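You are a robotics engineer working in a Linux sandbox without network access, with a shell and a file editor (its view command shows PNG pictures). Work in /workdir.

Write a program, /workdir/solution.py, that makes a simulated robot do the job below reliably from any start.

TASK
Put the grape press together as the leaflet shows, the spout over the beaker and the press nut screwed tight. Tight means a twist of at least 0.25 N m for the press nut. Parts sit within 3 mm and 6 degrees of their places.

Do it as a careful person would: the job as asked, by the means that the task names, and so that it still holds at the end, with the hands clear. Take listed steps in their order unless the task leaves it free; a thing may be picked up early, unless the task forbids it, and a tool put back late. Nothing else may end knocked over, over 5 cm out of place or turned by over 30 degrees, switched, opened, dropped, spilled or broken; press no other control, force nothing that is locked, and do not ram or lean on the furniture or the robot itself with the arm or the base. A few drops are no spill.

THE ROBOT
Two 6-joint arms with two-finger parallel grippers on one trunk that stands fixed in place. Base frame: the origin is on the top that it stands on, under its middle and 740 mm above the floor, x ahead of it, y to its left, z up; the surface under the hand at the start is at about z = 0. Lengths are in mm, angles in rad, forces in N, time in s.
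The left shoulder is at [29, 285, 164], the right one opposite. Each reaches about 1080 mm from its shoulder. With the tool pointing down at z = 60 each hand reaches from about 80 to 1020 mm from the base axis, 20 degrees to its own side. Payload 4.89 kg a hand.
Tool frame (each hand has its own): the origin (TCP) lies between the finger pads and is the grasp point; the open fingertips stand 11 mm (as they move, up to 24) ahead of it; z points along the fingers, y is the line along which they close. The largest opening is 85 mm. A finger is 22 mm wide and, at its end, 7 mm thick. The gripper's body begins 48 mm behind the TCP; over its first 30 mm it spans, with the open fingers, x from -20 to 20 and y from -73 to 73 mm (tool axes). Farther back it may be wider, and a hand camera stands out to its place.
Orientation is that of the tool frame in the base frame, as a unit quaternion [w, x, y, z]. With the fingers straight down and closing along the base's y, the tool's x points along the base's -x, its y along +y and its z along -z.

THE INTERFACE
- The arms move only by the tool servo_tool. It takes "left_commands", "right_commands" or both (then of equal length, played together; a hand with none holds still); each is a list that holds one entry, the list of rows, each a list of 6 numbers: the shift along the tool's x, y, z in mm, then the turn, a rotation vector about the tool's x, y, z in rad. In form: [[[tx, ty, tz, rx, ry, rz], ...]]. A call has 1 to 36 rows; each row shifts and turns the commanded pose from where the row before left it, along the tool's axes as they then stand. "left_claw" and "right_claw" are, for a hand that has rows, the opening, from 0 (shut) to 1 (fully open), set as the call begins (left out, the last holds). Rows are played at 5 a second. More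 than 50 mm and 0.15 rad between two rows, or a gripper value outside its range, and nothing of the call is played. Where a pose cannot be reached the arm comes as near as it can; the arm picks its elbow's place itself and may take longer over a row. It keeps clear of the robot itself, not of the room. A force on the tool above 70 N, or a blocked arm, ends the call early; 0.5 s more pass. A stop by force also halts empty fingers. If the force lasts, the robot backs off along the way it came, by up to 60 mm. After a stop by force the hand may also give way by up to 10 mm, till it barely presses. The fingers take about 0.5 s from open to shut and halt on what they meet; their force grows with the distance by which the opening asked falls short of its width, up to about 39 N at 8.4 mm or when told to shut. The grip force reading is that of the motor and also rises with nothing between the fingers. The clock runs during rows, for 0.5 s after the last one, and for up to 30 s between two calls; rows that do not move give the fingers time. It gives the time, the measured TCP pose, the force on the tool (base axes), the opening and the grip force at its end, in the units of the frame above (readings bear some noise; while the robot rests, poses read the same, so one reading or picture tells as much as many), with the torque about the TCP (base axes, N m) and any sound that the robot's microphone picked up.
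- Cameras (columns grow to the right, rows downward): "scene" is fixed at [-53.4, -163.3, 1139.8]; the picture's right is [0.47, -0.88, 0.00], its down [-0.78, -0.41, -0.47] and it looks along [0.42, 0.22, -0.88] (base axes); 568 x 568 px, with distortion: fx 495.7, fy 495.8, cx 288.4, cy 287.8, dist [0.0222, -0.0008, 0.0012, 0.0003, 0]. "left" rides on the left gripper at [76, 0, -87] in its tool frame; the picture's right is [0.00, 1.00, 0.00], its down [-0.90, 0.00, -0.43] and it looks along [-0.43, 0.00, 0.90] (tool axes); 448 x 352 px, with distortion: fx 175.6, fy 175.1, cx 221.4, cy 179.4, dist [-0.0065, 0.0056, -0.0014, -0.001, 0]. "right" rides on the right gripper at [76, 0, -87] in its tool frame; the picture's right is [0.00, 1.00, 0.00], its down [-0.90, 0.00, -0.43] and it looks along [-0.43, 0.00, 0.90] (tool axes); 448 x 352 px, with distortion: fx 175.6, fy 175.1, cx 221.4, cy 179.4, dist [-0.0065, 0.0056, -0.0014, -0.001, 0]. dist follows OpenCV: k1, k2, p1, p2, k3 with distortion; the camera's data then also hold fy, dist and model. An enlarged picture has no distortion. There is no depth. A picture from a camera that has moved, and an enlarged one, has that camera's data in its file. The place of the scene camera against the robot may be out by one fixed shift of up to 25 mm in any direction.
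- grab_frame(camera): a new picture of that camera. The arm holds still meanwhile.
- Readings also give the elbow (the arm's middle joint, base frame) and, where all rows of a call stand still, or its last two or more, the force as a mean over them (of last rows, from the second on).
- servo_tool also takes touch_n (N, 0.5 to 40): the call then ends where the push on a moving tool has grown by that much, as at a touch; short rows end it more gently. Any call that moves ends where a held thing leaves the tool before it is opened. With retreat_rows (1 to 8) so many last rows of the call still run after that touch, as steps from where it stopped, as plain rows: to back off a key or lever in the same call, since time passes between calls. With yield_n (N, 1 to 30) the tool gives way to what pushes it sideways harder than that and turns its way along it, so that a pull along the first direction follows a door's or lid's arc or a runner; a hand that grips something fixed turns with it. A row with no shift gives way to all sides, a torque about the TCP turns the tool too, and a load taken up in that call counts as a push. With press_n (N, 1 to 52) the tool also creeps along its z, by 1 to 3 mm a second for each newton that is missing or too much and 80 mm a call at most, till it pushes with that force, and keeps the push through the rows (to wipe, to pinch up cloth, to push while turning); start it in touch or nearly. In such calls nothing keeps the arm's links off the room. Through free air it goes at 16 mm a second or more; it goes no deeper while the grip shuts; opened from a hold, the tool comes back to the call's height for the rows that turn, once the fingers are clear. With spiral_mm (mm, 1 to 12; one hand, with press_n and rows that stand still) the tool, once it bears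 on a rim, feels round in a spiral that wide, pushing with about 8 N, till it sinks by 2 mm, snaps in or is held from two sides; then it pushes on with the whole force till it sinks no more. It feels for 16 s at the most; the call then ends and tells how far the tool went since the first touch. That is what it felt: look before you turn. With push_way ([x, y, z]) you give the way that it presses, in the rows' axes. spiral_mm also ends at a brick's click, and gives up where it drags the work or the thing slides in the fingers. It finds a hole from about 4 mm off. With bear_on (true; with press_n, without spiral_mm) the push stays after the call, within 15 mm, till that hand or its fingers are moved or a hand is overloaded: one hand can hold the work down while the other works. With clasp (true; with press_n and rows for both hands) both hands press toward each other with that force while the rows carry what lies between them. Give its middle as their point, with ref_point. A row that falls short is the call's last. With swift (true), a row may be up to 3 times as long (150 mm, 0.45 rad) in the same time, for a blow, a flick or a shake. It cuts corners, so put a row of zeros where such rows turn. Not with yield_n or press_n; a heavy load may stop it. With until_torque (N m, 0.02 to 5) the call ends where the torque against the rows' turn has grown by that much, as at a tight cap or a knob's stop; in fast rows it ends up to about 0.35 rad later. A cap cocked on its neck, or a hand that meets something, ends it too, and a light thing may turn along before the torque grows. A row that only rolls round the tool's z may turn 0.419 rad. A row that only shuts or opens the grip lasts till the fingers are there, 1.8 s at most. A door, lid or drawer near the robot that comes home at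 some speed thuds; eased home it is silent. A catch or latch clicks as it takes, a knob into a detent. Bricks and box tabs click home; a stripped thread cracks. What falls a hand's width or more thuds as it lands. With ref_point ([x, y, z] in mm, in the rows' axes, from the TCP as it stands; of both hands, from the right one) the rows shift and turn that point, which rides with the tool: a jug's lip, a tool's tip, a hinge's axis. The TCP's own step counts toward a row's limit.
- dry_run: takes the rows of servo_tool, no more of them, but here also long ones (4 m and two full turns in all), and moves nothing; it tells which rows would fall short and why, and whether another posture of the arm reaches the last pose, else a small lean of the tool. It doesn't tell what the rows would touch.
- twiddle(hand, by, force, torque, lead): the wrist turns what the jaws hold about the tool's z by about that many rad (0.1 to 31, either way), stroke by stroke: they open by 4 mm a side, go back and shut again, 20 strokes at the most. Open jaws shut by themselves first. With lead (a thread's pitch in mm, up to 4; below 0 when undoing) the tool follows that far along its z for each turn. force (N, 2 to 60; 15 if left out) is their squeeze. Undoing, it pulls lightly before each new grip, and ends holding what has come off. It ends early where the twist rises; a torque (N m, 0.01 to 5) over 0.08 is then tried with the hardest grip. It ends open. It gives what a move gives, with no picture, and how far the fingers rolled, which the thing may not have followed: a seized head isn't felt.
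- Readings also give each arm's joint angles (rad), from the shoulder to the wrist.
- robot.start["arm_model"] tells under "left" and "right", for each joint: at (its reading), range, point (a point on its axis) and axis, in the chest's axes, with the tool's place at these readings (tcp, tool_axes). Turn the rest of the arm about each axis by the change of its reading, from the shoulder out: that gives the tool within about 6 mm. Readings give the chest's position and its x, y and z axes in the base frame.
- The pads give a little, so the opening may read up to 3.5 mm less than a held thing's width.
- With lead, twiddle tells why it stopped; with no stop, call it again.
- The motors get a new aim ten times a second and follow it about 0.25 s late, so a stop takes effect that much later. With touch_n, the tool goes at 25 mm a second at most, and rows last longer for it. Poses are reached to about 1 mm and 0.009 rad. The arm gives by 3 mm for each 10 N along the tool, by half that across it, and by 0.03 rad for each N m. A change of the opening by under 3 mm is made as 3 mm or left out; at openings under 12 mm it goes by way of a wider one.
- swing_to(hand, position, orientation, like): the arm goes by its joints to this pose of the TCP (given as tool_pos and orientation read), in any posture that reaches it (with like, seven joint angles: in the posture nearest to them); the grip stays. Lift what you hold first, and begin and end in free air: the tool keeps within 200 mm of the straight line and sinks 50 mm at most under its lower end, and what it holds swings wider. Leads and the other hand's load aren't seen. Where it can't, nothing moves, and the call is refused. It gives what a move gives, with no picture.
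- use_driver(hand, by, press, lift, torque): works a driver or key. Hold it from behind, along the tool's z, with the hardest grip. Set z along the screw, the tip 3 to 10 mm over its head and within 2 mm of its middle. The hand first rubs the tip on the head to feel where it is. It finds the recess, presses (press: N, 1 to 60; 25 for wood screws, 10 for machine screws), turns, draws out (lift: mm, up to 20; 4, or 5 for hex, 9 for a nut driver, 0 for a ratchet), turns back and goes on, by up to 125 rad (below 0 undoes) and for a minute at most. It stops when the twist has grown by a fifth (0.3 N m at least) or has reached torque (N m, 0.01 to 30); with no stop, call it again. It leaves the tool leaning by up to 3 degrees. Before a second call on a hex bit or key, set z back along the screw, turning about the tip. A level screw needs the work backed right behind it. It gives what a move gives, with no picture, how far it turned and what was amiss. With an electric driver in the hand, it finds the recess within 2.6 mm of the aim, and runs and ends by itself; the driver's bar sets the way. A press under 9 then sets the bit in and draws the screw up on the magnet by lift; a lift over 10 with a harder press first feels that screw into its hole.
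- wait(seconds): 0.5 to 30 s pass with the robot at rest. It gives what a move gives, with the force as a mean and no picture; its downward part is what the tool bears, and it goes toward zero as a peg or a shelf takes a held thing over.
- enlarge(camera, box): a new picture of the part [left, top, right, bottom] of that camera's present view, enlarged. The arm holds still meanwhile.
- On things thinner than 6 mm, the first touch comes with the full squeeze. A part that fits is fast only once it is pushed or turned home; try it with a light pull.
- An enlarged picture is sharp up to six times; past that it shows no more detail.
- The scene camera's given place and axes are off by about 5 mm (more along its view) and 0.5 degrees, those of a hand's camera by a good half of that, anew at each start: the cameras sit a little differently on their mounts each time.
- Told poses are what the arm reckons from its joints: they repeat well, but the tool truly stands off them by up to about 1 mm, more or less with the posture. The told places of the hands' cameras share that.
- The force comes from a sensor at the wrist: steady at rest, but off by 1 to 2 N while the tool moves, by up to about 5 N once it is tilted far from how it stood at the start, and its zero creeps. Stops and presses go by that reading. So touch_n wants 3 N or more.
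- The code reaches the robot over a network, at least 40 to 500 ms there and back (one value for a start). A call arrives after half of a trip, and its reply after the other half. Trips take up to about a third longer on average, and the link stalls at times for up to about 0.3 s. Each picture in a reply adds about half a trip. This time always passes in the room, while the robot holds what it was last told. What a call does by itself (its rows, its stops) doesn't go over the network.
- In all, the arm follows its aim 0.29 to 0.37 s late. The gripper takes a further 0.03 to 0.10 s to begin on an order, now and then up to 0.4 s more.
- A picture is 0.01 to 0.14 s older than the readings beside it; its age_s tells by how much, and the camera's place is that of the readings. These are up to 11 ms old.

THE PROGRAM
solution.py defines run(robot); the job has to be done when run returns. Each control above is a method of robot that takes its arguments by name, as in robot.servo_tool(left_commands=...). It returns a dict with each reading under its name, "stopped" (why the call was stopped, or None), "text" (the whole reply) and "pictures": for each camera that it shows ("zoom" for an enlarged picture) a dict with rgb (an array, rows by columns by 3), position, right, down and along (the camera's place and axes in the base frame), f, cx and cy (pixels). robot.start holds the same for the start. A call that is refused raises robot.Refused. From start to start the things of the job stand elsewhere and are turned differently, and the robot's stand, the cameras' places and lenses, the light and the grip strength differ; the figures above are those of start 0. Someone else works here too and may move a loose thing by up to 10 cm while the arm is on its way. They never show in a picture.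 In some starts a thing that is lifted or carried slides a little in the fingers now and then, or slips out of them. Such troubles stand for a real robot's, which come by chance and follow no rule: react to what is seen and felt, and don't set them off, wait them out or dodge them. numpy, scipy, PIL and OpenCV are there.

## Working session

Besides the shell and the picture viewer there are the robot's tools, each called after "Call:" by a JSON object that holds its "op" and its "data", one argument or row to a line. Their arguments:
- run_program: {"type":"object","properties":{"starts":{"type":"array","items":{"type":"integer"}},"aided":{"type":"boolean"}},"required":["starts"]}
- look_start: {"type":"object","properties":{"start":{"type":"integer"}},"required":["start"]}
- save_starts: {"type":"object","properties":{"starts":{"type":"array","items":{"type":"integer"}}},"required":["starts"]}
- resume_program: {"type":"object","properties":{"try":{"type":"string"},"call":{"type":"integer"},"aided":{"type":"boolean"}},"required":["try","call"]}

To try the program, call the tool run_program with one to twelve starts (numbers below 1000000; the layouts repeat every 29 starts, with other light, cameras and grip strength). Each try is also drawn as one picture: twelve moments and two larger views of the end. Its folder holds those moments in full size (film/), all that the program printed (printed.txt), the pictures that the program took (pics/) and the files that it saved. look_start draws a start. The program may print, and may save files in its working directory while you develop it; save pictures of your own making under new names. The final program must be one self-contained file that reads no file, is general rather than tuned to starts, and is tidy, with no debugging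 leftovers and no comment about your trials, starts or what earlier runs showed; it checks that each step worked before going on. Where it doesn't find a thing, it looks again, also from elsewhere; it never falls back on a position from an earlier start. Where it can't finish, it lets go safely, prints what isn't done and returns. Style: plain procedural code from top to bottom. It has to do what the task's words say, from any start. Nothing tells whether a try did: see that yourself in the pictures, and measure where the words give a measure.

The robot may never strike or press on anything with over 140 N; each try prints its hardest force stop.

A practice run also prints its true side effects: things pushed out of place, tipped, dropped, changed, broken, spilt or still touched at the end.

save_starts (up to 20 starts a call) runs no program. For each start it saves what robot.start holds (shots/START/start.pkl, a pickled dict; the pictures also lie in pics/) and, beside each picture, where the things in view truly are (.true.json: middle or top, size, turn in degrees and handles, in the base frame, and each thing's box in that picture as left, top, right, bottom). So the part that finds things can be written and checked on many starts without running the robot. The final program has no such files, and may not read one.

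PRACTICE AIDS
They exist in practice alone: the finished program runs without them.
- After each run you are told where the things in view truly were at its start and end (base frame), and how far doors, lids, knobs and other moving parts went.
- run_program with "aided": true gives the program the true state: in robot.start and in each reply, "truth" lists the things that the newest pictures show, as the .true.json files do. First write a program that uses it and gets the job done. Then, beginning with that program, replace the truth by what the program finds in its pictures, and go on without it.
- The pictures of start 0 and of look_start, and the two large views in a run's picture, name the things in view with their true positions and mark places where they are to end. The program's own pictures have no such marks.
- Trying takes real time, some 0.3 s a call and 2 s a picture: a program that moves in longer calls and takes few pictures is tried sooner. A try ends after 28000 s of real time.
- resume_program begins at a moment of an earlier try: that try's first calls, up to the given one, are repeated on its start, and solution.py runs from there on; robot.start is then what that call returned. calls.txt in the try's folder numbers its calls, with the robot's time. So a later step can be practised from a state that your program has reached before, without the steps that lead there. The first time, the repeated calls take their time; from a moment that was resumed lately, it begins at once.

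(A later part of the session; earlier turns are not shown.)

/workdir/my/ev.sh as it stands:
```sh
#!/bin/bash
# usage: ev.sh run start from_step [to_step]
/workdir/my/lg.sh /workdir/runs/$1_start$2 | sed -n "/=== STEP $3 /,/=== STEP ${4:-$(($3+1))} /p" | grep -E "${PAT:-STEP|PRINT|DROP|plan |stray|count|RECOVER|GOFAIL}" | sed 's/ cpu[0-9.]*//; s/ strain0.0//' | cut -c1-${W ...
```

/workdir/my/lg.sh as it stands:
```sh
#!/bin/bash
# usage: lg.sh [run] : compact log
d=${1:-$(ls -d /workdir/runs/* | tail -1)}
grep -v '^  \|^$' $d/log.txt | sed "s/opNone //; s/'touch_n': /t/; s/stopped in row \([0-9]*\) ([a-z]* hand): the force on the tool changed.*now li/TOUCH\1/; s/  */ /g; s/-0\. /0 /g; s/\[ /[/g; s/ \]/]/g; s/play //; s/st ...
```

Call:
{"op": "run_program", "data": {
  "starts": [92,74,112,96,87,101,106,107,98,93,115,109]
}}

```text
start 92: the program ran to its end; ended at 1533 s after 775 calls; force stops 0; side effects: none; picture: runs/041_start92/film.png
truly, at the start (base frame, mm): press stand middle [300.0, -5.0, 112.0], turned -88.0 degrees; juice pan middle [423.0, 330.0, 27.0], turned 4.0 degrees; top hoop middle [227.0, 365.0, 23.0], turned -165.0 degrees; enamel beaker middle [497.0, 119.0, 32.0], turned -73.0 degrees; thrust washer middle [240.0, 226.0, 25.0], turned -86.0 degrees; stave middle [450.0, -205.0, 64.0], turned -93.0 degrees; stave middle [447.0, -261.0, 64.0], turned -93.0 degrees; stave middle [444.0, -317.0, 64.0], turned -93.0 degrees; stave middle [440.0, -373.0, 64.0], turned -93.0 degrees; stave middle [437.0, -429.0, 64.0], turned -93.0 degrees; stave middle [505.0, -208.0, 64.0], turned -93.0 degrees; stave middle [502.0, -264.0, 64.0], turned -93.0 degrees; stave middle [498.0, -320.0, 64.0], turned -93.0 degrees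; stave middle [495.0, -376.0, 64.0], turned -93.0 degrees; stave middle [492.0, -432.0, 64.0], turned -93.0 degrees; strainer disc middle [353.0, -227.0, 23.0], turned -93.0 degrees
truly, at the end (base frame, mm): press stand middle [300.0, -5.0, 112.0], turned -88.0 degrees; juice pan middle [326.0, -5.0, 87.0], turned -88.0 degrees; top hoop middle [339.0, -4.0, 173.0], turned 157.0 degrees; enamel beaker middle [214.0, -7.0, 39.0], turned -47.0 degrees; thrust washer middle [340.0, -4.0, 201.0], turned -114.0 degrees; stave middle [297.0, 25.0, 129.0], turned -124.0 degrees; stave middle [323.0, 45.0, 129.0], turned -160.0 degrees; stave middle [355.0, 46.0, 129.0], turned -16.0 degrees; stave middle [382.0, 28.0, 129.0], turned 128.0 degrees; stave middle [393.0, -3.0, 129.0], turned 92.0 degrees; stave middle [384.0, -34.0, 129.0], turned -124.0 degrees; stave middle [358.0, -54.0, 129.0], turned -160.0 degrees; stave middle [326.0, -55.0, 129.0], turned -17.0 degrees; stave middle [299.0, -37.0, 129.0], turned 128.0 degrees; stave middle [288.0, -6.0, 129.0], turned 92.0 degrees; strainer disc middle [340.0, -3.0, 91.0], turned -7.0 degrees
strainer: the strainer is no longer where it was
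The press is put together and its nut is tight.

start 74: the program ran to its end; ended at 1988 s after 1117 calls; force stops 0; side effects: grape pan was dropped, not set down; grape plate was dropped, not set down; grape cup was dropped, not set down; grape hoop was dropped, not set down; picture: runs/041_start74/film.png
truly, at the start (base frame, mm): press stand middle [350.0, 70.0, 112.0], turned -90.0 degrees; juice pan middle [442.0, 411.0, 27.0], turned -174.0 degrees; top hoop middle [239.0, 513.0, 18.0], turned -165.0 degrees; enamel beaker middle [503.0, 252.0, 38.0], turned 71.0 degrees; thrust washer middle [250.0, 310.0, 25.0], turned -90.0 degrees; stave middle [436.0, -98.0, 64.0], turned -89.0 degrees; stave middle [437.0, -154.0, 64.0], turned -89.0 degrees; stave middle [438.0, -210.0, 64.0], turned -89.0 degrees; stave middle [439.0, -266.0, 64.0], turned -89.0 degrees; stave middle [440.0, -322.0, 64.0], turned -89.0 degrees; stave middle [491.0, -97.0, 64.0], turned -89.0 degrees; stave middle [492.0, -153.0, 64.0], turned -89.0 degrees; stave middle [493.0, -209.0, 64.0], turned -89.0 degrees; stave middle [494.0, -265.0, 64.0], turned -89.0 degrees; stave middle [495.0, -321.0, 64.0], turned -89.0 degrees; strainer disc middle [334.0, -131.0, 23.0], turned 159.0 degrees
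truly, at the end (base frame, mm): press stand middle [350.0, 70.0, 112.0], turned -90.0 degrees; juice pan middle [375.0, 71.0, 87.0], turned -89.0 degrees; top hoop middle [390.0, 70.0, 173.0], turned -176.0 degrees; enamel beaker middle [265.0, 70.0, 39.0], turned -101.0 degrees; thrust washer middle [390.0, 70.0, 201.0], turned 174.0 degrees; stave middle [347.0, 101.0, 129.0], turned -124.0 degrees; stave middle [373.0, 121.0, 129.0], turned -161.0 degrees; stave middle [405.0, 122.0, 129.0], turned 163.0 degrees; stave middle [432.0, 103.0, 129.0], turned -52.0 degrees; stave middle [442.0, 72.0, 129.0], turned -88.0 degrees; stave middle [433.0, 41.0, 129.0], turned -125.0 degrees; stave middle [407.0, 22.0, 129.0], turned -161.0 degrees; stave middle [375.0, 21.0, 129.0], turned 163.0 degrees; stave middle [349.0, 39.0, 129.0], turned -53.0 degrees; stave middle [338.0, 70.0, 129.0], turned 91.0 degrees; strainer disc middle [389.0, 71.0, 91.0], turned -141.0 degrees
beaker: dropped for a test
pan: dropped for a test
stave: the right hand was stopped in row 26 (right hand): the held thing left the tool; the commanded pose is 
hoop: dropped for a test
plate: dropped for a test
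block: dropped for a test
block: dropped for a test
washer: dropped for a test
The press is put together and its nut is tight.

start 112: the program ran to its end; ended at 2135 s after 1299 calls; force stops 0; side effects: grape hoop was dropped, not set down; grape pan was dropped, not set down; grape plate was dropped, not set down; grape nut was dropped, not set down; grape strainer was dropped, not set down; picture: runs/041_start112/film.png
truly, at the start (base frame, mm): press stand middle [350.0, -30.0, 112.0], turned -90.0 degrees; juice pan middle [422.0, 317.0, 27.0], turned 7.0 degrees; top hoop middle [193.0, 316.0, 23.0], turned 81.0 degrees; enamel beaker middle [499.0, 143.0, 38.0], turned 114.0 degrees; thrust washer middle [245.0, 204.0, 25.0], turned -83.0 degrees; stave middle [440.0, -198.0, 64.0], turned -90.0 degrees; stave middle [440.0, -254.0, 64.0], turned -90.0 degrees; stave middle [440.0, -310.0, 64.0], turned -90.0 degrees; stave middle [440.0, -366.0, 64.0], turned -90.0 degrees; stave middle [440.0, -422.0, 64.0], turned -90.0 degrees; stave middle [495.0, -198.0, 64.0], turned -90.0 degrees; stave middle [495.0, -254.0, 64.0], turned -90.0 degrees; stave middle [495.0, -310.0, 64.0], turned -90.0 degrees; stave middle [495.0, -366.0, 64.0], turned -90.0 degrees; stave middle [495.0, -422.0, 64.0], turned -90.0 degrees; strainer disc middle [345.0, -225.0, 23.0], turned -90.0 degrees
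truly, at the end (base frame, mm): press stand middle [350.0, -30.0, 112.0], turned -90.0 degrees; juice pan middle [375.0, -30.0, 87.0], turned -91.0 degrees; top hoop middle [390.0, -30.0, 173.0], turned 119.0 degrees; enamel beaker middle [264.0, -30.0, 39.0], turned 125.0 degrees; thrust washer middle [390.0, -29.0, 202.0], turned -115.0 degrees; stave middle [348.0, 1.0, 129.0], turned -127.0 degrees; stave middle [374.0, 20.0, 129.0], turned -163.0 degrees; stave middle [406.0, 19.0, 129.0], turned -19.0 degrees; stave middle [432.0, 0.0, 129.0], turned -55.0 degrees; stave middle [442.0, -31.0, 129.0], turned 89.0 degrees; stave middle [431.0, -62.0, 129.0], turned -127.0 degrees; stave middle [405.0, -80.0, 129.0], turned -163.0 degrees; stave middle [372.0, -80.0, 129.0], turned -19.0 degrees; stave middle [347.0, -60.0, 129.0], turned -56.0 degrees; stave middle [337.0, -29.0, 129.0], turned 89.0 degrees; strainer disc middle [390.0, -30.0, 92.0], turned -98.0 degrees
beaker: dropped for a test
beaker: the beaker is no longer where it was
pan: dropped for a test
pan: the left hand was stopped in row 7 (left hand): the held thing left the tool; the commanded pose is now t
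strainer: dropped for a test
hoop: dropped for a test
plate: dropped for a test
washer: the left hand was stopped in row 3 (left hand): the held thing left the tool; the commanded pose is no
washer: the left hand was stopped in row 3 (left hand): the held thing left the tool; the commanded pose is no
washer: dropped for a test
washer: the fingers missed the washer
washer: the fingers missed the washer
washer: the fingers missed the washer
nut: dropped for a test
nut: neither hand can take it
nut: neither hand can take it
nut: neither hand can take it
nut: neither hand can take it
nut: neither hand can take it
nut: neither hand can take it
nut: neither hand can take it
nut: neither hand can take it
nut: neither hand can take it
nut: neither hand can take it
nut: neither hand can take it
nut: neither hand can take it
nut: neither hand can take it
Stopped: the nut could not be put in its place. Not done: nut.

start 96: the program ran to its end; ended at 1724 s after 1030 calls; force stops 0; side effects: none; picture: runs/041_start96/film.png
truly, at the start (base frame, mm): press stand middle [326.0, 31.0, 112.0], turned -87.0 degrees; juice pan middle [395.0, 372.0, 27.0], turned -3.0 degrees; top hoop middle [224.0, 427.0, 23.0], turned 103.0 degrees; enamel beaker middle [455.0, 194.0, 38.0], turned 6.0 degrees; thrust washer middle [202.0, 290.0, 25.0], turned -93.0 degrees; stave middle [393.0, -148.0, 64.0], turned -85.0 degrees; stave middle [397.0, -204.0, 64.0], turned -85.0 degrees; stave middle [402.0, -260.0, 64.0], turned -85.0 degrees; stave middle [407.0, -316.0, 64.0], turned -85.0 degrees; stave middle [412.0, -372.0, 64.0], turned -85.0 degrees; stave middle [447.0, -144.0, 64.0], turned -85.0 degrees; stave middle [452.0, -200.0, 64.0], turned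 -85.0 degrees; stave middle [457.0, -255.0, 64.0], turned -85.0 degrees; stave middle [462.0, -311.0, 64.0], turned -85.0 degrees; stave middle [467.0, -367.0, 64.0], turned -85.0 degrees; strainer disc middle [300.0, -183.0, 23.0], turned -85.0 degrees
truly, at the end (base frame, mm): press stand middle [326.0, 31.0, 112.0], turned -87.0 degrees; juice pan middle [352.0, 33.0, 87.0], turned -86.0 degrees; top hoop middle [366.0, 34.0, 173.0], turned 34.0 degrees; enamel beaker middle [240.0, 27.0, 39.0], turned 139.0 degrees; thrust washer middle [366.0, 34.0, 201.0], turned -128.0 degrees; stave middle [347.0, 82.0, 129.0], turned -159.0 degrees; stave middle [379.0, 84.0, 129.0], turned 166.0 degrees; stave middle [407.0, 67.0, 129.0], turned -50.0 degrees; stave middle [419.0, 37.0, 129.0], turned 94.0 degrees; stave middle [410.0, 6.0, 129.0], turned 58.0 degrees; stave middle [385.0, -15.0, 129.0], turned -159.0 degrees; stave middle [353.0, -17.0, 129.0], turned 165.0 degrees; stave middle [326.0, 1.0, 129.0], turned 130.0 degrees; stave middle [322.0, 62.0, 129.0], turned -123.0 degrees; stave middle [314.0, 31.0, 129.0], turned 94.0 degrees; strainer disc middle [365.0, 33.0, 91.0], turned 6.0 degrees
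beaker: the beaker is no longer where it was
stave: dropped for a test
plate: dropped for a test
block: dropped for a test
washer: dropped for a test
washer: the fingers missed the washer
nut: dropped for a test
The press is put together and its nut is tight.

start 87: the program ran to its end; ended at 1744 s after 999 calls; force stops 0; side effects: none; picture: runs/041_start87/film.png
truly, at the start (base frame, mm): press stand middle [350.0, 70.0, 112.0], turned -90.0 degrees; juice pan middle [403.0, 500.0, 27.0], turned 178.0 degrees; top hoop middle [210.0, 463.0, 22.0], turned -22.0 degrees; enamel beaker middle [454.0, 240.0, 38.0], turned -94.0 degrees; stave middle [453.0, -102.0, 64.0], turned -90.0 degrees; stave middle [453.0, -158.0, 64.0], turned -90.0 degrees; stave middle [454.0, -214.0, 64.0], turned -90.0 degrees; stave middle [454.0, -270.0, 64.0], turned -90.0 degrees; stave middle [454.0, -326.0, 64.0], turned -90.0 degrees; stave middle [508.0, -101.0, 64.0], turned -90.0 degrees; stave middle [508.0, -157.0, 64.0], turned -90.0 degrees; stave middle [509.0, -213.0, 64.0], turned -90.0 degrees; stave middle [509.0, -269.0, 64.0], turned -90.0 degrees; stave middle [509.0, -325.0, 64.0], turned -90.0 degrees; strainer disc middle [358.0, -129.0, 23.0], turned -90.0 degrees; pressing plate middle [359.0, -274.0, 42.0], turned -90.0 degrees
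truly, at the end (base frame, mm): press stand middle [350.0, 70.0, 112.0], turned -90.0 degrees; juice pan middle [375.0, 69.0, 87.0], turned -89.0 degrees; top hoop middle [390.0, 70.0, 173.0], turned -74.0 degrees; enamel beaker middle [265.0, 69.0, 39.0], turned -79.0 degrees; thrust washer middle [390.0, 70.0, 201.0], turned -139.0 degrees; stave middle [373.0, 119.0, 129.0], turned -162.0 degrees; stave middle [405.0, 119.0, 129.0], turned 163.0 degrees; stave middle [432.0, 101.0, 129.0], turned -54.0 degrees; stave middle [442.0, 70.0, 129.0], turned -89.0 degrees; stave middle [432.0, 39.0, 129.0], turned 55.0 degrees; stave middle [406.0, 20.0, 129.0], turned -162.0 degrees; stave middle [374.0, 19.0, 129.0], turned 162.0 degrees; stave middle [347.0, 38.0, 129.0], turned -54.0 degrees; stave middle [337.0, 69.0, 129.0], turned 90.0 degrees; stave middle [347.0, 100.0, 129.0], turned 55.0 degrees; strainer disc middle [389.0, 70.0, 91.0], turned -27.0 degrees
strainer: dropped for a test
stave: dropped for a test
stave: the right hand was stopped in row 5 (right hand): the held thing left the tool; the commanded pose is n
block: dropped for a test
nut: dropped for a test
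The press is put together and its nut is tight.

start 101: the program ran to its end; ended at 1529 s after 860 calls; force stops 0; side effects: none; picture: runs/041_start101/film.png
truly, at the start (base frame, mm): press stand middle [357.0, 71.0, 112.0], turned -92.0 degrees; juice pan middle [421.0, 409.0, 27.0], turned 2.0 degrees; top hoop middle [206.0, 430.0, 23.0], turned -157.0 degrees; enamel beaker middle [493.0, 246.0, 38.0], turned 89.0 degrees; thrust washer middle [235.0, 312.0, 25.0], turned -88.0 degrees; stave middle [427.0, -87.0, 64.0], turned -89.0 degrees; stave middle [428.0, -143.0, 64.0], turned -89.0 degrees; stave middle [429.0, -199.0, 64.0], turned -89.0 degrees; stave middle [429.0, -255.0, 64.0], turned -89.0 degrees; stave middle [430.0, -311.0, 64.0], turned -89.0 degrees; stave middle [482.0, -87.0, 64.0], turned -89.0 degrees; stave middle [483.0, -143.0, 64.0], turned -89.0 degrees; stave middle [483.0, -199.0, 64.0], turned -89.0 degrees; stave middle [484.0, -255.0, 64.0], turned -89.0 degrees; stave middle [485.0, -311.0, 64.0], turned -89.0 degrees; strainer disc middle [312.0, -116.0, 23.0], turned -2.0 degrees
truly, at the end (base frame, mm): press stand middle [357.0, 70.0, 112.0], turned -92.0 degrees; juice pan middle [383.0, 69.0, 87.0], turned -92.0 degrees; top hoop middle [398.0, 69.0, 173.0], turned -138.0 degrees; enamel beaker middle [272.0, 74.0, 39.0], turned 87.0 degrees; thrust washer middle [397.0, 68.0, 201.0], turned -110.0 degrees; stave middle [357.0, 101.0, 129.0], turned -128.0 degrees; stave middle [384.0, 119.0, 129.0], turned -165.0 degrees; stave middle [416.0, 117.0, 129.0], turned 159.0 degrees; stave middle [442.0, 97.0, 129.0], turned -56.0 degrees; stave middle [450.0, 66.0, 129.0],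 turned 87.0 degrees; stave middle [439.0, 35.0, 129.0], turned -129.0 degrees; stave middle [412.0, 18.0, 129.0], turned -165.0 degrees; stave middle [380.0, 19.0, 129.0], turned 160.0 degrees; stave middle [354.0, 39.0, 129.0], turned -57.0 degrees; stave middle [346.0, 70.0, 129.0], turned 88.0 degrees; strainer disc middle [397.0, 69.0, 91.0], turned 65.0 degrees
plate: dropped for a test
washer: dropped for a test
The press is put together and its nut is tight.

start 106: the program ran to its end; ended at 1980 s after 913 calls; force stops 0; side effects: none; picture: runs/041_start106/film.png
truly, at the start (base frame, mm): press stand middle [226.0, 75.0, 112.0], turned 92.0 degrees; juice pan middle [440.0, 400.0, 27.0], turned 0.0 degrees; top hoop middle [219.0, 478.0, 19.0], turned -57.0 degrees; enamel beaker middle [480.0, 242.0, 38.0], turned -90.0 degrees; thrust washer middle [250.0, 310.0, 25.0], turned -90.0 degrees; stave middle [440.0, -98.0, 64.0], turned -90.0 degrees; stave middle [440.0, -154.0, 64.0], turned -90.0 degrees; stave middle [440.0, -210.0, 64.0], turned -90.0 degrees; stave middle [440.0, -266.0, 64.0], turned -90.0 degrees; stave middle [440.0, -322.0, 64.0], turned -90.0 degrees; stave middle [495.0, -98.0, 64.0], turned -90.0 degrees; stave middle [495.0, -154.0, 64.0], turned -90.0 degrees; stave middle [495.0, -210.0, 64.0], turned -90.0 degrees; stave middle [495.0, -266.0, 64.0], turned -90.0 degrees; stave middle [495.0, -322.0, 64.0], turned -90.0 degrees; strainer disc middle [345.0, -125.0, 23.0], turned -90.0 degrees
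truly, at the end (base frame, mm): press stand middle [225.0, 75.0, 112.0], turned 92.0 degrees; juice pan middle [200.0, 75.0, 87.0], turned 91.0 degrees; top hoop middle [185.0, 74.0, 173.0], turned -115.0 degrees; enamel beaker middle [311.0, 77.0, 39.0], turned 119.0 degrees; thrust washer middle [186.0, 74.0, 201.0], turned 162.0 degrees; stave middle [228.0, 45.0, 129.0], turned -124.0 degrees; stave middle [203.0, 24.0, 129.0], turned -161.0 degrees; stave middle [171.0, 24.0, 129.0], turned 163.0 degrees; stave middle [144.0, 43.0, 129.0], turned -53.0 degrees; stave middle [133.0, 73.0, 129.0], turned 92.0 degrees; stave middle [142.0, 104.0, 129.0], turned -125.0 degrees; stave middle [168.0, 124.0, 129.0], turned 19.0 degrees; stave middle [200.0, 124.0, 129.0], turned -17.0 degrees; stave middle [227.0, 106.0, 129.0], turned -53.0 degrees; stave middle [238.0, 76.0, 129.0], turned 92.0 degrees; strainer disc middle [185.0, 73.0, 91.0], turned -144.0 degrees
beaker: dropped for a test
strainer: dropped for a test
plate: dropped for a test
block: dropped for a test
washer: dropped for a test
The press is put together and its nut is tight.

start 107: the program ran to its end; ended at 1832 s after 1004 calls; force stops 0; side effects: grape plate was dropped, not set down; grape strainer was dropped, not set down; grape hoop was dropped, not set down; grape pan was dropped, not set down; grape cup was dropped, not set down; picture: runs/041_start107/film.png
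truly, at the start (base frame, mm): press stand middle [350.0, 70.0, 112.0], turned -90.0 degrees; juice pan middle [430.0, 402.0, 27.0], turned -2.0 degrees; top hoop middle [247.0, 510.0, 21.0], turned -163.0 degrees; enamel beaker middle [464.0, 242.0, 38.0], turned -92.0 degrees; thrust washer middle [237.0, 318.0, 25.0], turned -92.0 degrees; stave middle [436.0, -117.0, 64.0], turned -94.0 degrees; stave middle [431.0, -173.0, 64.0], turned -94.0 degrees; stave middle [427.0, -229.0, 64.0], turned -94.0 degrees; stave middle [423.0, -285.0, 64.0], turned -94.0 degrees; stave middle [419.0, -341.0, 64.0], turned -94.0 degrees; stave middle [490.0, -121.0, 64.0], turned -94.0 degrees; stave middle [486.0, -177.0, 64.0], turned -94.0 degrees; stave middle [482.0, -233.0, 64.0], turned -94.0 degrees; stave middle [478.0, -289.0, 64.0], turned -94.0 degrees; stave middle [474.0, -345.0, 64.0], turned -94.0 degrees; strainer disc middle [339.0, -137.0, 23.0], turned -94.0 degrees
truly, at the end (base frame, mm): press stand middle [350.0, 71.0, 112.0], turned -90.0 degrees; juice pan middle [376.0, 71.0, 87.0], turned -89.0 degrees; top hoop middle [390.0, 70.0, 173.0], turned 167.0 degrees; enamel beaker middle [265.0, 71.0, 39.0], turned 33.0 degrees; thrust washer middle [390.0, 70.0, 201.0], turned -138.0 degrees; stave middle [349.0, 101.0, 129.0], turned -125.0 degrees; stave middle [374.0, 121.0, 129.0], turned -161.0 degrees; stave middle [407.0, 121.0, 129.0], turned 163.0 degrees; stave middle [433.0, 103.0, 129.0], turned -53.0 degrees; stave middle [443.0, 72.0, 129.0], turned 91.0 degrees; stave middle [434.0, 41.0, 129.0], turned -125.0 degrees; stave middle [408.0, 22.0, 129.0], turned -161.0 degrees; stave middle [376.0, 21.0, 129.0], turned 162.0 degrees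; stave middle [349.0, 40.0, 129.0], turned -53.0 degrees; stave middle [339.0, 70.0, 129.0], turned 91.0 degrees; strainer disc middle [391.0, 71.0, 91.0], turned -60.0 degrees
beaker: dropped for a test
pan: dropped for a test
strainer: dropped for a test
hoop: dropped for a test
plate: dropped for a test
block: dropped for a test
nut: dropped for a test
nut: the left hand was stopped in row 4 (left hand): the held thing left the tool; the commanded pose is now t
The press is put together and its nut is tight.

start 98: the program ran to its end; ended at 4318 s after 2169 calls; force stops 0; side effects: none; picture: runs/041_start98/film.png
truly, at the start (base frame, mm): press stand middle [282.0, 134.0, 112.0], turned -89.0 degrees; juice pan middle [383.0, 553.0, 27.0], turned -92.0 degrees; enamel beaker middle [437.0, 310.0, 38.0], turned 146.0 degrees; stave middle [390.0, -104.0, 64.0], turned -90.0 degrees; stave middle [390.0, -160.0, 64.0], turned -90.0 degrees; stave middle [390.0, -216.0, 64.0], turned -90.0 degrees; stave middle [390.0, -272.0, 64.0], turned -90.0 degrees; stave middle [445.0, -48.0, 64.0], turned -90.0 degrees; stave middle [445.0, -104.0, 64.0], turned -90.0 degrees; stave middle [445.0, -160.0, 64.0], turned -90.0 degrees; stave middle [445.0, -216.0, 64.0], turned -90.0 degrees; stave middle [445.0, -272.0, 64.0], turned -90.0 degrees; pressing plate middle [273.0, -309.0, 42.0], turned 14.0 degrees; press nut middle [312.0, 302.0, 26.0], turned -19.0 degrees; leaflet middle [595.0, 390.0, 133.0], turned -90.0 degrees; peg jaw middle [715.0, 105.0, 12.0], turned to -0.0 degrees (shut 0.0, open 17.0)
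truly, at the end (base frame, mm): 
truly, parts that move: peg jaw turns from 0 (shut) to 17 (open) degrees: -0 at the start, -0 to -0 on the way, -0 at the end
beaker: dropped for a test
strainer: dropped for a test
stave: dropped for a test
plate: the fingers missed the plate
plate: dropped for a test
block: the right hand was stopped in row 4 (right hand): the held thing left the tool; the commanded pose is n
block: the right hand was stopped in row 12 (right hand): the held thing left the tool; the commanded pose is 
block: the right hand was stopped in row 5 (right hand): the held thing left the tool; the commanded pose is n
block: neither hand can take it
block: the block was not found
block: the block is no longer where it was
block: the block was not found
block: neither hand can take it
block: the block was not found
block: neither hand can take it
block: the block was not found
block: the block was not found
block: the block was not found
block: the block was not found
block: the block is no longer where it was
block: the block was not found
block: neither hand can take it
Stopped: the block could not be put in its place. Not done: block, washer, nut.

start 93: the program ran to its end; ended at 1447 s after 806 calls; force stops 0; side effects: none; picture: runs/041_start93/film.png
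truly, at the start (base frame, mm): press stand middle [391.0, 134.0, 112.0], turned -89.0 degrees; juice pan middle [440.0, 462.0, 27.0], turned -2.0 degrees; top hoop middle [220.0, 524.0, 21.0], turned -43.0 degrees; enamel beaker middle [498.0, 280.0, 38.0], turned -165.0 degrees; thrust washer middle [248.0, 376.0, 25.0], turned -92.0 degrees; stave middle [440.0, -48.0, 64.0], turned -90.0 degrees; stave middle [440.0, -104.0, 64.0], turned -90.0 degrees; stave middle [440.0, -160.0, 64.0], turned -90.0 degrees; stave middle [440.0, -216.0, 64.0], turned -90.0 degrees; stave middle [440.0, -272.0, 64.0], turned -90.0 degrees; stave middle [495.0, -48.0, 64.0], turned -90.0 degrees; stave middle [495.0, -104.0, 64.0], turned -90.0 degrees; stave middle [495.0, -160.0, 64.0], turned -90.0 degrees; stave middle [495.0, -216.0, 64.0], turned -90.0 degrees; stave middle [495.0, -272.0, 64.0], turned -90.0 degrees; strainer disc middle [345.0, -75.0, 23.0], turned -90.0 degrees
truly, at the end (base frame, mm): press stand middle [391.0, 134.0, 112.0], turned -89.0 degrees; juice pan middle [417.0, 134.0, 87.0], turned -88.0 degrees; top hoop middle [432.0, 134.0, 173.0], turned -132.0 degrees; enamel beaker middle [305.0, 131.0, 39.0], turned -163.0 degrees; thrust washer middle [431.0, 135.0, 201.0], turned -146.0 degrees; stave middle [388.0, 163.0, 129.0], turned -124.0 degrees; stave middle [414.0, 183.0, 129.0], turned -160.0 degrees; stave middle [446.0, 184.0, 129.0], turned 164.0 degrees; stave middle [473.0, 166.0, 129.0], turned -52.0 degrees; stave middle [484.0, 136.0, 129.0], turned -88.0 degrees; stave middle [475.0, 105.0, 129.0], turned -124.0 degrees; stave middle [449.0, 85.0, 129.0], turned -160.0 degrees; stave middle [417.0, 84.0, 129.0], turned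 164.0 degrees; stave middle [390.0, 102.0, 129.0], turned -52.0 degrees; stave middle [379.0, 132.0, 129.0], turned -88.0 degrees; strainer disc middle [431.0, 135.0, 91.0], turned -34.0 degrees
strainer: dropped for a test
plate: dropped for a test
The press is put together and its nut is tight.

start 115: the program ran to its end; ended at 1788 s after 998 calls; force stops 0; side effects: none; picture: runs/041_start115/film.png
truly, at the start (base frame, mm): press stand middle [275.0, 118.0, 112.0], turned 91.0 degrees; juice pan middle [439.0, 445.0, 27.0], turned 0.0 degrees; top hoop middle [228.0, 534.0, 19.0], turned -162.0 degrees; enamel beaker middle [460.0, 293.0, 38.0], turned 159.0 degrees; thrust washer middle [248.0, 356.0, 25.0], turned -90.0 degrees; stave middle [440.0, -48.0, 64.0], turned -90.0 degrees; stave middle [440.0, -104.0, 64.0], turned -90.0 degrees; stave middle [440.0, -160.0, 64.0], turned -90.0 degrees; stave middle [440.0, -216.0, 64.0], turned -90.0 degrees; stave middle [440.0, -272.0, 64.0], turned -90.0 degrees; stave middle [495.0, -48.0, 64.0], turned -90.0 degrees; stave middle [495.0, -104.0, 64.0], turned -90.0 degrees; stave middle [495.0, -160.0, 64.0], turned -90.0 degrees; stave middle [495.0, -216.0, 64.0], turned -90.0 degrees; stave middle [495.0, -272.0, 64.0], turned -90.0 degrees; strainer disc middle [345.0, -75.0, 23.0], turned -90.0 degrees
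truly, at the end (base frame, mm): press stand middle [275.0, 118.0, 112.0], turned 91.0 degrees; juice pan middle [249.0, 118.0, 87.0], turned 91.0 degrees; top hoop middle [234.0, 117.0, 173.0], turned 122.0 degrees; enamel beaker middle [360.0, 119.0, 39.0], turned -174.0 degrees; thrust washer middle [235.0, 118.0, 201.0], turned -67.0 degrees; stave middle [251.0, 68.0, 129.0], turned -161.0 degrees; stave middle [219.0, 68.0, 129.0], turned 163.0 degrees; stave middle [192.0, 86.0, 129.0], turned -53.0 degrees; stave middle [182.0, 117.0, 129.0], turned -89.0 degrees; stave middle [191.0, 148.0, 129.0], turned -125.0 degrees; stave middle [217.0, 167.0, 129.0], turned 18.0 degrees; stave middle [249.0, 168.0, 129.0], turned -17.0 degrees; stave middle [276.0, 149.0, 129.0], turned 127.0 degrees; stave middle [277.0, 87.0, 129.0], turned 55.0 degrees; stave middle [286.0, 118.0, 129.0], turned -89.0 degrees; strainer disc middle [234.0, 117.0, 91.0], turned -6.0 degrees
stave: dropped for a test
plate: dropped for a test
block: dropped for a test
washer: dropped for a test
nut: the fingers missed the nut
The press is put together and its nut is tight.

start 109: the program ran to its end; ended at 1508 s after 835 calls; force stops 0; side effects: none; picture: runs/041_start109/film.png
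truly, at the start (base frame, mm): press stand middle [350.0, 70.0, 112.0], turned -90.0 degrees; juice pan middle [420.0, 415.0, 27.0], turned 5.0 degrees; top hoop middle [252.0, 512.0, 21.0], turned -175.0 degrees; enamel beaker middle [434.0, 236.0, 38.0], turned -101.0 degrees; thrust washer middle [239.0, 308.0, 25.0], turned -85.0 degrees; stave middle [469.0, -126.0, 64.0], turned -95.0 degrees; stave middle [465.0, -181.0, 64.0], turned -95.0 degrees; stave middle [460.0, -237.0, 64.0], turned -95.0 degrees; stave middle [456.0, -293.0, 64.0], turned -95.0 degrees; stave middle [451.0, -349.0, 64.0], turned -95.0 degrees; stave middle [524.0, -130.0, 64.0], turned -95.0 degrees; stave middle [519.0, -186.0, 64.0], turned -95.0 degrees; stave middle [515.0, -242.0, 64.0], turned -95.0 degrees; stave middle [511.0, -297.0, 64.0], turned -95.0 degrees; stave middle [506.0, -353.0, 64.0], turned -95.0 degrees; strainer disc middle [219.0, -111.0, 21.0], turned 100.0 degrees
truly, at the end (base frame, mm): press stand middle [350.0, 70.0, 112.0], turned -90.0 degrees; juice pan middle [376.0, 69.0, 87.0], turned -90.0 degrees; top hoop middle [391.0, 70.0, 173.0], turned 135.0 degrees; enamel beaker middle [265.0, 70.0, 39.0], turned 104.0 degrees; thrust washer middle [390.0, 70.0, 201.0], turned -118.0 degrees; stave middle [348.0, 100.0, 129.0], turned -125.0 degrees; stave middle [374.0, 119.0, 129.0], turned -162.0 degrees; stave middle [407.0, 119.0, 129.0], turned 162.0 degrees; stave middle [433.0, 101.0, 129.0], turned -54.0 degrees; stave middle [443.0, 70.0, 129.0], turned 90.0 degrees; stave middle [433.0, 39.0, 129.0], turned -126.0 degrees; stave middle [407.0, 20.0, 129.0], turned -161.0 degrees; stave middle [375.0, 20.0, 129.0], turned 162.0 degrees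; stave middle [349.0, 38.0, 129.0], turned -54.0 degrees; stave middle [338.0, 69.0, 129.0], turned 90.0 degrees; strainer disc middle [390.0, 71.0, 91.0], turned 112.0 degrees
beaker: dropped for a test
nut: dropped for a test
nut: the left hand was stopped in row 3 (left hand): the held thing left the tool; the commanded pose is now t
The press is put together and its nut is tight.
```

```bash
cd /workdir; grep -n "STEP 1[67]" runs/041_start98/log.txt; PAT='.' W=190 my/ev.sh 041 98 16 99 | grep -v "stand v\|settle\|loose" | awk '/STEP 17/{f=1} {print}' | grep -v "s0.[0-3]. " | head -75
```

```text
341:[736 t1417] === STEP 16 block 0
418:[882 t1688] === STEP 17 block 1
[736 t1417] === STEP 16 block 0
[738 t1422] sight block right [130.4 -296.3 32.]
[741 t1425] fit#135 block v[182] s0.90 [140.6 -295.7 13.4] tilt29.7 d[10.2 0.5 -0.6] rv[16.4 -26.6 -61.3]
[744 t1431] fit#136 block v[182, 183] s0.70 [140.8 -295.5 13.2] tilt29.7 d[-0.2 0.1 -0.2] rv[-0.3 -0.5 2.7]
[746 t1431] plan right block STOPGAP w50 tilt0.0 c8.8 dry2 at[132.5 -289.7 39.] z[-0.3 -0.6 -0.7] roll0.2 put[270.4 -195.4 40.6] z[-0.4 -0.8 -0.5] roll-0.2
[749 t1446] fit#137 block v[184] s0.86 [140.8 -295.8 12.4] tilt29.4 d[-0.5 0.1 -0.7] rv[0.4 0 0.3]
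[752 t1452] right n6 {t5.0} -> [132.4 -290.3 38.4] F[-1.2 2. 2.5] w64.3 g0.0 
[753 t1454] right n1 op0.0 {} -> [132.4 -290.2 38.6] F[-1.2 2.2 2.7] w49.3 g30.3 
[755 t1458] right n4 {} -> [125.9 -282.9 159.2] F[-0.8 2.3 0.9] w10.9 g4.4 stopped in row 4 (right hand): the held thing left the tool; the commanded pose is now the measured one 
[755 t1458] GOFAIL from [126.2 -282.9 61.5] rv[42.5 -139.3 41.9] via [array([126.2, -282.9, 159.2])] at [125.9 -282.9 159.2] rv[42.8 -139.3 41.9] [0.686, -0.358, 0.0, 2.351, 1.3, 1.864, 0.19
[755 t1458] PRINT block: the right hand was stopped in row 4 (right hand): the held thing left the tool; the commanded pose is now the measured one
[755 t1458] RECOVER right block load 10.9 [125.9 -282.9 159.2] from [140.8 -295.8 12.4]
[756 t1459] right n1 op0.0 {} -> [126. -282.9 159.] F[-0.8 2.4 1.3] w0.0 g25.0 
[757 t1460] right n1 op6.0 {} -> [126. -282.9 159.] F[-0.7 2.2 1.3] w6.1 g0.1 
[772 t1483] sight block right [526.2 239.3 32.]
[776 t1490] fit#140 block v[191] s0.62 [541. 242.2 7.8] tilt91.4 d[14.7 2.9 -6.2] rv[69.9 -70.5 -68.]
[779 t1497] sight block right [132.2 -200.7 32.]
[783 t1507] fit#142 block v[193] s0.92 [143.5 -202.1 13.8] tilt34.3 d[11.2 -1.4 -0.2] rv[24.7 -28.1 -80.9]
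[786 t1512] fit#143 block v[193, 194] s0.89 [143.5 -202.1 12.] tilt34.3 d[-0.1 -1. -1.5] rv[-0.1 -0.3 25.3]
[788 t1512] plan right block c2.9 dry2 at[125.7 -199.7 34.2] z[0.8 -0.3 -0.6] roll-0.5 strain0.3 put[324.5 136.6 183.5] z[-0.3 -0.3 -0.9] roll0.1
[791 t1529] fit#144 block v[195] s0.81 [144. -201.8 13.6] tilt34.5 d[-0.7 -1.1 1.1] rv[-0.5 -0.2 0.4]
[795 t1537] right n6 {t5.0} -> [126.1 -200.1 38.3] F[-0.4 -1.4 2.1] w64.3 g0.1 TOUCH6
[797 t1540] right n1 op0.0 {} -> [125. -202.1 41.7] F[-0.5 -1.5 0.7] w50.9 g30.8 
[800 t1547] right n19 {} -> [242.5 -3.2 243.1] F[-0.3 -0.4 0.7] w0.0 g24.5 stopped in row 12 (right hand): the held thing left the tool; the commanded pose is now the measured one ['heard:th
[800 t1547] GOFAIL from [119.7 -209.9 161.5] rv[-142.4 64.2 -82.8] via [array([294. , 85.1, 279.8]), array([323.1, 134.3, 281.])] at [242.5 -3.2 243.1] rv[98. -140. 33.5] [1.025, 0.077, 0.0,
[800 t1547] PRINT block: the right hand was stopped in row 12 (right hand): the held thing left the tool; the commanded pose is now the measured one
[800 t1547] RECOVER right block load 0.0 [242.5 -3.2 243.1] from [144. -201.8 13.6]
[801 t1548] right n1 op0.0 {} -> [242.4 -3.3 243.4] F[-0.9 -0.3 0.7] w0.0 g24.6 
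[802 t1550] right n1 op6.0 {} -> [242.4 -3.2 243.4] F[-0.8 -0.3 0.6] w6.1 g0.1 
[813 t1565] sight block right [255.2 -59.7 32.]
[816 t1569] fit#147 block v[200] s0.91 [246.8 -33. 14.4] tilt0.4 d[-8.4 26.7 0.4] rv[0.3 0.1 -1.8]
[819 t1577] fit#148 block v[200, 201] s0.89 [247. -33. 13.4] tilt0.1 d[0.2 0 -1.] rv[-0.4 -0.1 -0.7]
[821 t1577] plan right block c1.5 dry2 at[247. -32.9 42.6] z[0 0 -1.] roll0.1 put[322.3 134.4 184.2] z[0 0 -1.] roll0.1
[824 t1587] fit#149 block v[202] s0.81 [247.5 -33.3 14.4] tilt0.2 d[0.2 -0.6 1.] rv[-0.1 -0.2 0]
[826 t1592] right n6 {t5.0} -> [247. -33.5 43.3] F[-0.8 0.2 1.2] w64.0 g0.1 
[827 t1594] right n1 op0.0 {} -> [247. -33.5 43.6] F[-0.3 -0.3 1.] w49.6 g30.4 
[828 t1596] right n5 {} -> [246.7 -33.8 68.4] F[-0.3 -0.1 0.] w16.0 g3.9 stopped in row 5 (right hand): the held thing left the tool; the commanded pose is now the measured one 
[828 t1596] GOFAIL from [247. -33.5 43.6] rv[65.5 -167.6 0.2] via [array([247. , -33.5, 68.6])] at [246.7 -33.8 68.4] rv[65.5 -167.6 0.2] [0.805, 0.073, 0.0, 2.285, 2.358, 1.573, 0.059] time
[828 t1596] PRINT block: the right hand was stopped in row 5 (right hand): the held thing left the tool; the commanded pose is now the measured one
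[828 t1596] RECOVER right block load 16.0 [246.7 -33.8 68.4] from [247.5 -33.3 14.4]
[829 t1597] right n1 op0.0 {} -> [246.8 -33.7 68.3] F[-0.1 -0.2 0.3] w0.0 g24.6 
[830 t1598] right n1 op6.0 {} -> [246.8 -33.7 68.3] F[-0.2 -0.2 0.3] w6.1 g0.2 
[841 t1614] sight block right [255. -59.4 32.]
[844 t1619] fit#152 block v[207] s0.91 [247.7 -32.9 13.5] tilt1.3 d[-7.4 26.5 -0.5] rv[1. 0.8 -6.1]
[847 t1627] fit#153 block v[207, 208] s0.40 [249.6 -31. 12.7] tilt7.7 d[1.8 2.1 -0.8] rv[3.2 -7. 48.3]
[847 t1627] sight block right [243. -55.4 40.]
[850 t1634] fit#154 block v[209] s0.90 [248.3 -33.2 14.5] tilt1.5 d[5.3 22.2 0.5] rv[1.4 -0.6 -0.1]
[853 t1640] fit#155 block v[209, 210] s0.88 [248.2 -33.5 13.4] tilt0.3 d[-0.2 -0.4 -1.1] rv[-1.3 -0.3 -65.3]
[855 t1640] plan right block c1.6 dry2 at[248.1 -33.6 42.5] z[0. 0. -1.] roll-0.4 put[322.3 134.4 184.2] z[0 0 -1.] roll-0.4
[858 t1651] fit#156 block v[211] s0.88 [247.8 -33.4 14.3] tilt0.1 d[-0.1 0.4 0.9] rv[0.2 0.2 0.]
[860 t1656] right n6 {t5.0} -> [248.2 -33.4 42.9] F[-0.7 -0.4 0.8] w64.3 g0.0 
[861 t1658] right n1 op0.0 {} -> [248.2 -33.4 43.1] F[-0.4 -0.6 1.1] w49.6 g31.0 
[866 t1666] fit#157 block inhand v[212] s0.93 [0.1 -0.2 29.] tilt179.8 d[-0.1 -0.2 0.1] rv[-0.2 0.1 0.]
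[871 t1674] right n10 {t5.0} -> [322.2 134.7 239.1] F[-0.7 -0.3 0.8] w49.6 g30.6 
[873 t1679] right n6 {t4.0} -> [322.3 134.8 184.1] F[-0.1 -0.7 1.7] w49.6 g30.4 TOUCH6
[874 t1680] right n1 op55.6 {} -> [322.2 134.8 184.1] F[-0.6 -0.7 1.4] w55.7 g0.0 
[882 t1688] fit#160 block v[214, 216] s0.74 [322. 134.9 155.1] tilt0.2 d[0.3 -0.5 0.] rv[-0.1 -0.2 0.]
[882 t1688] === STEP 17 block 1
[888 t1699] sight block right [527.3 237.8 32.]
[892 t1706] fit#161 block v[220] s0.61 [541. 242.6 6.5] tilt91.4 d[13.6 4.8 -7.5] rv[70.2 -70.4 -68.3]
[895 t1712] sight block right [551.3 269.8 32.]
[898 t1718] fit#163 block v[222] s0.63 [511.3 237.6 9.2] tilt93.7 d[-40.1 -32.2 -4.8] rv[72.3 71.9 68.]
[911 t1744] sight block left [526.4 236.4 32.]
[914 t1748] fit#165 block v[228] s0.72 [523.3 239.3 33.6] tilt89.2 d[-3. 2.9 19.6] rv[73.7 -65.3 -74.5]
[919 t1761] sight block left [300.3 207.3 32.]
[922 t1764] sight block left [524.3 241.3 32.]
[925 t1770] fit#168 block v[232] s0.62 [525.2 239.2 23.5] tilt90.4 d[0.9 -2.2 9.5] rv[69.6 -69.5 -69.]
[928 t1777] sight block left [402.1 142.1 32.]
[931 t1784] sight block left [526.4 352.4 32.]
[934 t1790] fit#171 block v[235] s0.72 [526.4 376.5 10.9] tilt88.1 d[0. 24.1 -3.1] rv[68. 67.7 70.1]
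[937 t1796] fit#172 block v[235, 236] s0.49 [525. 371.2 34.2] tilt89.6 d[-5.3 23.3 -0.6] rv[1.5 0.4 0]
[937 t1796] sight block left [300.1 234.1 32.]
[940 t1801] fit#173 block v[237] s0.96 [308.7 179.4 12.9] tilt82.8 d[8.6 -54.8 -1.1] rv[11.4 -112.7 -127.9]
[943 t1808] sight block left [297.3 207.1 32.]
[946 t1813] fit#175 block v[239] s0.44 [278.7 168.4 24.4] tilt90.3 d[-18.6 -38.7 10.4] rv[42.5 -100.6 -100.1]
```

```bash
cd /workdir && PAT='.' W=190 my/ev.sh 041 112 18 99 | grep -v "stand v\|settle\|loose\|RECOVER" | grep -v "s0.[0-3]. " | sed -n '/DROP washer/,$p' | head -60
```

```text
[914 t1506] DROP washer row 3 of 11 [253.7 167.3 164.3]
[915 t1508] left n3 op53.2 {} -> [290.7 112.6 199.8] F[0.6 -0.4 -2.3] w53.3 g0.1 ['heard:thud']
[915 t1508] PRINT washer: dropped for a test
[916 t1509] left n1 op0.0 {} -> [290.7 112.5 199.8] F[0.6 0. -2.1] w0.0 g29.8 
[917 t1510] left n1 op8.0 {} -> [290.7 112.5 199.8] F[0.6 0.1 -2.3] w8.1 g0.0 
[928 t1522] sight washer left [257.3 161.3 25.]
[931 t1524] fit#175 washer v[227] s0.98 [256.9 161.3 12.2] tilt11.6 d[-0.4 0. -1.8] rv[8.7 8. 30.6]
[934 t1528] fit#176 washer v[227, 228] s0.73 [258.2 160.5 16.9] tilt3.2 d[0.2 -0.5 4.9] rv[-6.6 -6.8 -58.7]
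[936 t1528] plan left washer c1.7 dry2 at[259.5 160.5 40.1] z[-0.1 0. -1.] roll-0.0 put[389.6 -30.1 222.4] z[0 0. -1.] roll0.3
[939 t1542] fit#177 washer v[229] s0.82 [257.3 160. 16.3] tilt2.5 d[-0.6 -0.8 -0.7] rv[0.3 -0.6 0.]
[943 t1549] left n5 {t5.0} -> [258.1 160.3 42.3] F[0.2 -0.7 -0.4] w54.4 g0.4 TOUCH5 
[945 t1551] left n1 op0.0 {} -> [257.9 160.4 45.1] F[0. 0. -1.4] w0.0 g27.6 
[945 t1551] PRINT washer: the fingers missed the washer
[946 t1552] left n1 op8.0 {} -> [257.9 160.4 45.1] F[0.1 0. -1.5] w8.1 g0.1 
[957 t1565] sight washer left [257.7 160.8 25.]
[960 t1568] fit#180 washer v[234] s0.98 [257. 160.4 11.7] tilt11.5 d[-0.7 -0.4 -2.3] rv[8.5 7.9 30.6]
[963 t1572] fit#181 washer v[234, 235] s0.67 [258.1 159.6 16.2] tilt5.7 d[0.1 -0.4 4.7] rv[-7.5 -2.1 -29.1]
[965 t1572] plan left washer c1.8 dry2 at[260.4 159.9 39.4] z[-0.1 0 -1.] roll-0.5 put[389.6 -30.1 222.4] z[0 0. -1.] roll-0.7
[968 t1586] fit#182 washer v[236] s0.73 [257.1 160. 16.7] tilt4.5 d[-1.1 0.4 0.4] rv[0.1 -1.2 0]
[972 t1592] left n5 {t5.0} -> [258.6 161.2 42.6] F[0.2 -0.1 0.1] w54.4 g0.0 TOUCH5 
[974 t1595] left n1 op0.0 {} -> [258.2 161.3 45.6] F[0.6 0.3 -2.] w0.0 g29.4 
[974 t1595] PRINT washer: the fingers missed the washer
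[975 t1596] left n1 op8.0 {} -> [258.2 161.3 45.6] F[0.8 0.1 -1.6] w8.1 g0.1 
[986 t1608] sight washer left [259.1 162. 25.]
[989 t1611] fit#185 washer v[241] s0.98 [256.8 161.5 11.5] tilt11.5 d[-2.3 -0.5 -2.5] rv[5.8 10. 0.]
[992 t1614] fit#186 washer v[241, 242] s0.76 [258. 160.6 17.2] tilt3.5 d[0.2 -0.3 5.9] rv[-8.2 -3.1 58.5]
[994 t1614] plan left washer c2.3 dry2 at[261.2 159.9 40.9] z[-0.3 0.1 -0.9] roll-0.2 put[390.1 -31.8 222.9] z[-0.1 0.3 -1.] roll0.5
[997 t1628] fit#187 washer v[243] s0.81 [257.9 159.9 15.4] tilt3.3 d[0.2 -0.7 -1.8] rv[0.1 -0.2 0]
[1001 t1635] left n5 {t5.0} -> [261. 160.1 41.8] F[0.8 0.4 -1.] w54.4 g0.0 TOUCH5 
[1003 t1637] left n1 op0.0 {} -> [261. 160.2 45.] F[0. 0.7 -2.] w0.0 g29.7 
[1003 t1637] PRINT washer: the fingers missed the washer
[1004 t1638] left n1 op8.0 {} -> [261.1 160.2 45.4] F[0. 0.6 0.3] w8.1 g0.1 
[1015 t1651] sight washer left [258.1 159.4 25.]
[1018 t1654] fit#190 washer v[248] s0.98 [255.8 158.6 11.4] tilt11.5 d[-2.3 -0.7 -2.6] rv[10.4 6. 58.7]
[1021 t1657] fit#191 washer v[248, 249] s0.54 [256.4 158. 14.9] tilt10.5 d[-0.2 -0.2 3.6] rv[-4.8 3.6 -57.1]
[1025 t1663] sight washer left [257.6 155.1 25.]
[1028 t1666] fit#192 washer v[252] s0.98 [256.2 156.5 11.5] tilt11.9 d[-1.4 1.4 -2.5] rv[9.1 13.2 148.5]
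[1031 t1670] fit#193 washer v[252, 253] s0.83 [257.2 157.4 14.7] tilt1.2 d[-0.2 -0.6 3.4] rv[-10.4 3.1 1.4]
[1033 t1670] plan left washer c1.8 dry2 at[257.7 157.5 38.] z[0 0 -1.] roll0.5 put[389.6 -30.1 222.4] z[0 0. -1.] roll0.9
[1036 t1684] fit#194 washer v[254] s0.85 [257.4 157.6 14.6] tilt0.9 d[0. 0.3 -0.1] rv[0.3 -0.3 0.]
[1039 t1689] left n5 {t5.0} -> [257.8 157.9 37.5] F[0.5 -0.5 -1.2] w54.4 g0.0 
[1040 t1690] left n1 op0.0 {} -> [257.8 157.9 37.6] F[0. -0.1 -1.1] w40.7 g36.2 
[1045 t1698] fit#195 washer inhand v[255] s0.81 [-0.3 0. 23.4] tilt179.2 d[0.3 0. -0.1] rv[0.6 -0.5 0.]
[1050 t1704] left n10 {t5.0} -> [390.2 -30.4 233.3] F[0.5 0.2 -1.7] w40.7 g36.7 
[1052 t1707] left n7 {t4.0} -> [389.6 -29.6 222.7] F[0.4 -0.6 -0.6] w40.7 g36.5 TOUCH7 
[1053 t1708] left n1 op48.7 {} -> [389.6 -29.6 222.6] F[0.3 -0.6 -1.2] w49.6 g0.0 
[1062 t1715] fit#198 washer v[257, 259] s0.81 [389.1 -29.7 198.5] tilt0.9 d[0.5 -0.3 -0.6] rv[0.9 -0.4 0.]
[1062 t1715] === STEP 19 nut 0
[1064 t1720] sight nut left [308.5 153.4 36.]
[1067 t1722] fit#199 nut v[261] s0.89 [331.5 143.2 11.] tilt0.7 d[23. -10.2 -3.] rv[-0.7 0.2 6.5]
[1070 t1728] fit#200 nut v[261, 262] s0.86 [331.4 143.4 15.2] tilt0.9 d[-0.1 0.1 4.1] rv[0.4 0.6 0.1]
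[1070 t1728] fit#201 nut v[261, 262] s0.65 [329.8 142. 44.6] tilt174.7 d[-2.1 1.3 2.6] rv[5.7 0.5 0.]
[1072 t1728] plan left nut c1.4 dry2 at[331.8 143.6 48.9] z[0 0 -1.] roll-0.1 put[389.6 -30.1 248.7] z[0 0. -1.] roll-0.0
[1075 t1747] fit#203 nut v[263] s0.85 [331.7 143.3 14.6] tilt0.9 d[0.3 -0.1 -0.6] rv[0.3 0.1 -0.3]
[1077 t1751] left n6 {t5.0} -> [332.1 144. 48.4] F[0.1 -0.1 -1.] w44.4 g0.0 
[1078 t1752] left n1 op0.0 {} -> [331.9 144. 48.6] F[0.4 -0.3 -1.3] w28.9 g36.9 
[1080 t1756] DROP nut row 5 of 12 [343.8 109.4 198.6]
[1081 t1757] left n3 op42.9 {} -> [355.7 74. 238.] F[0.2 0.3 -1.9] w43.7 g0.0 ['heard:thud']
[1081 t1757] PRINT nut: dropped for a test
[1082 t1758] left n1 op0.0 {} -> [355.7 74.1 238.] F[0.3 0.4 -1.5] w0.0 g28.9 
```

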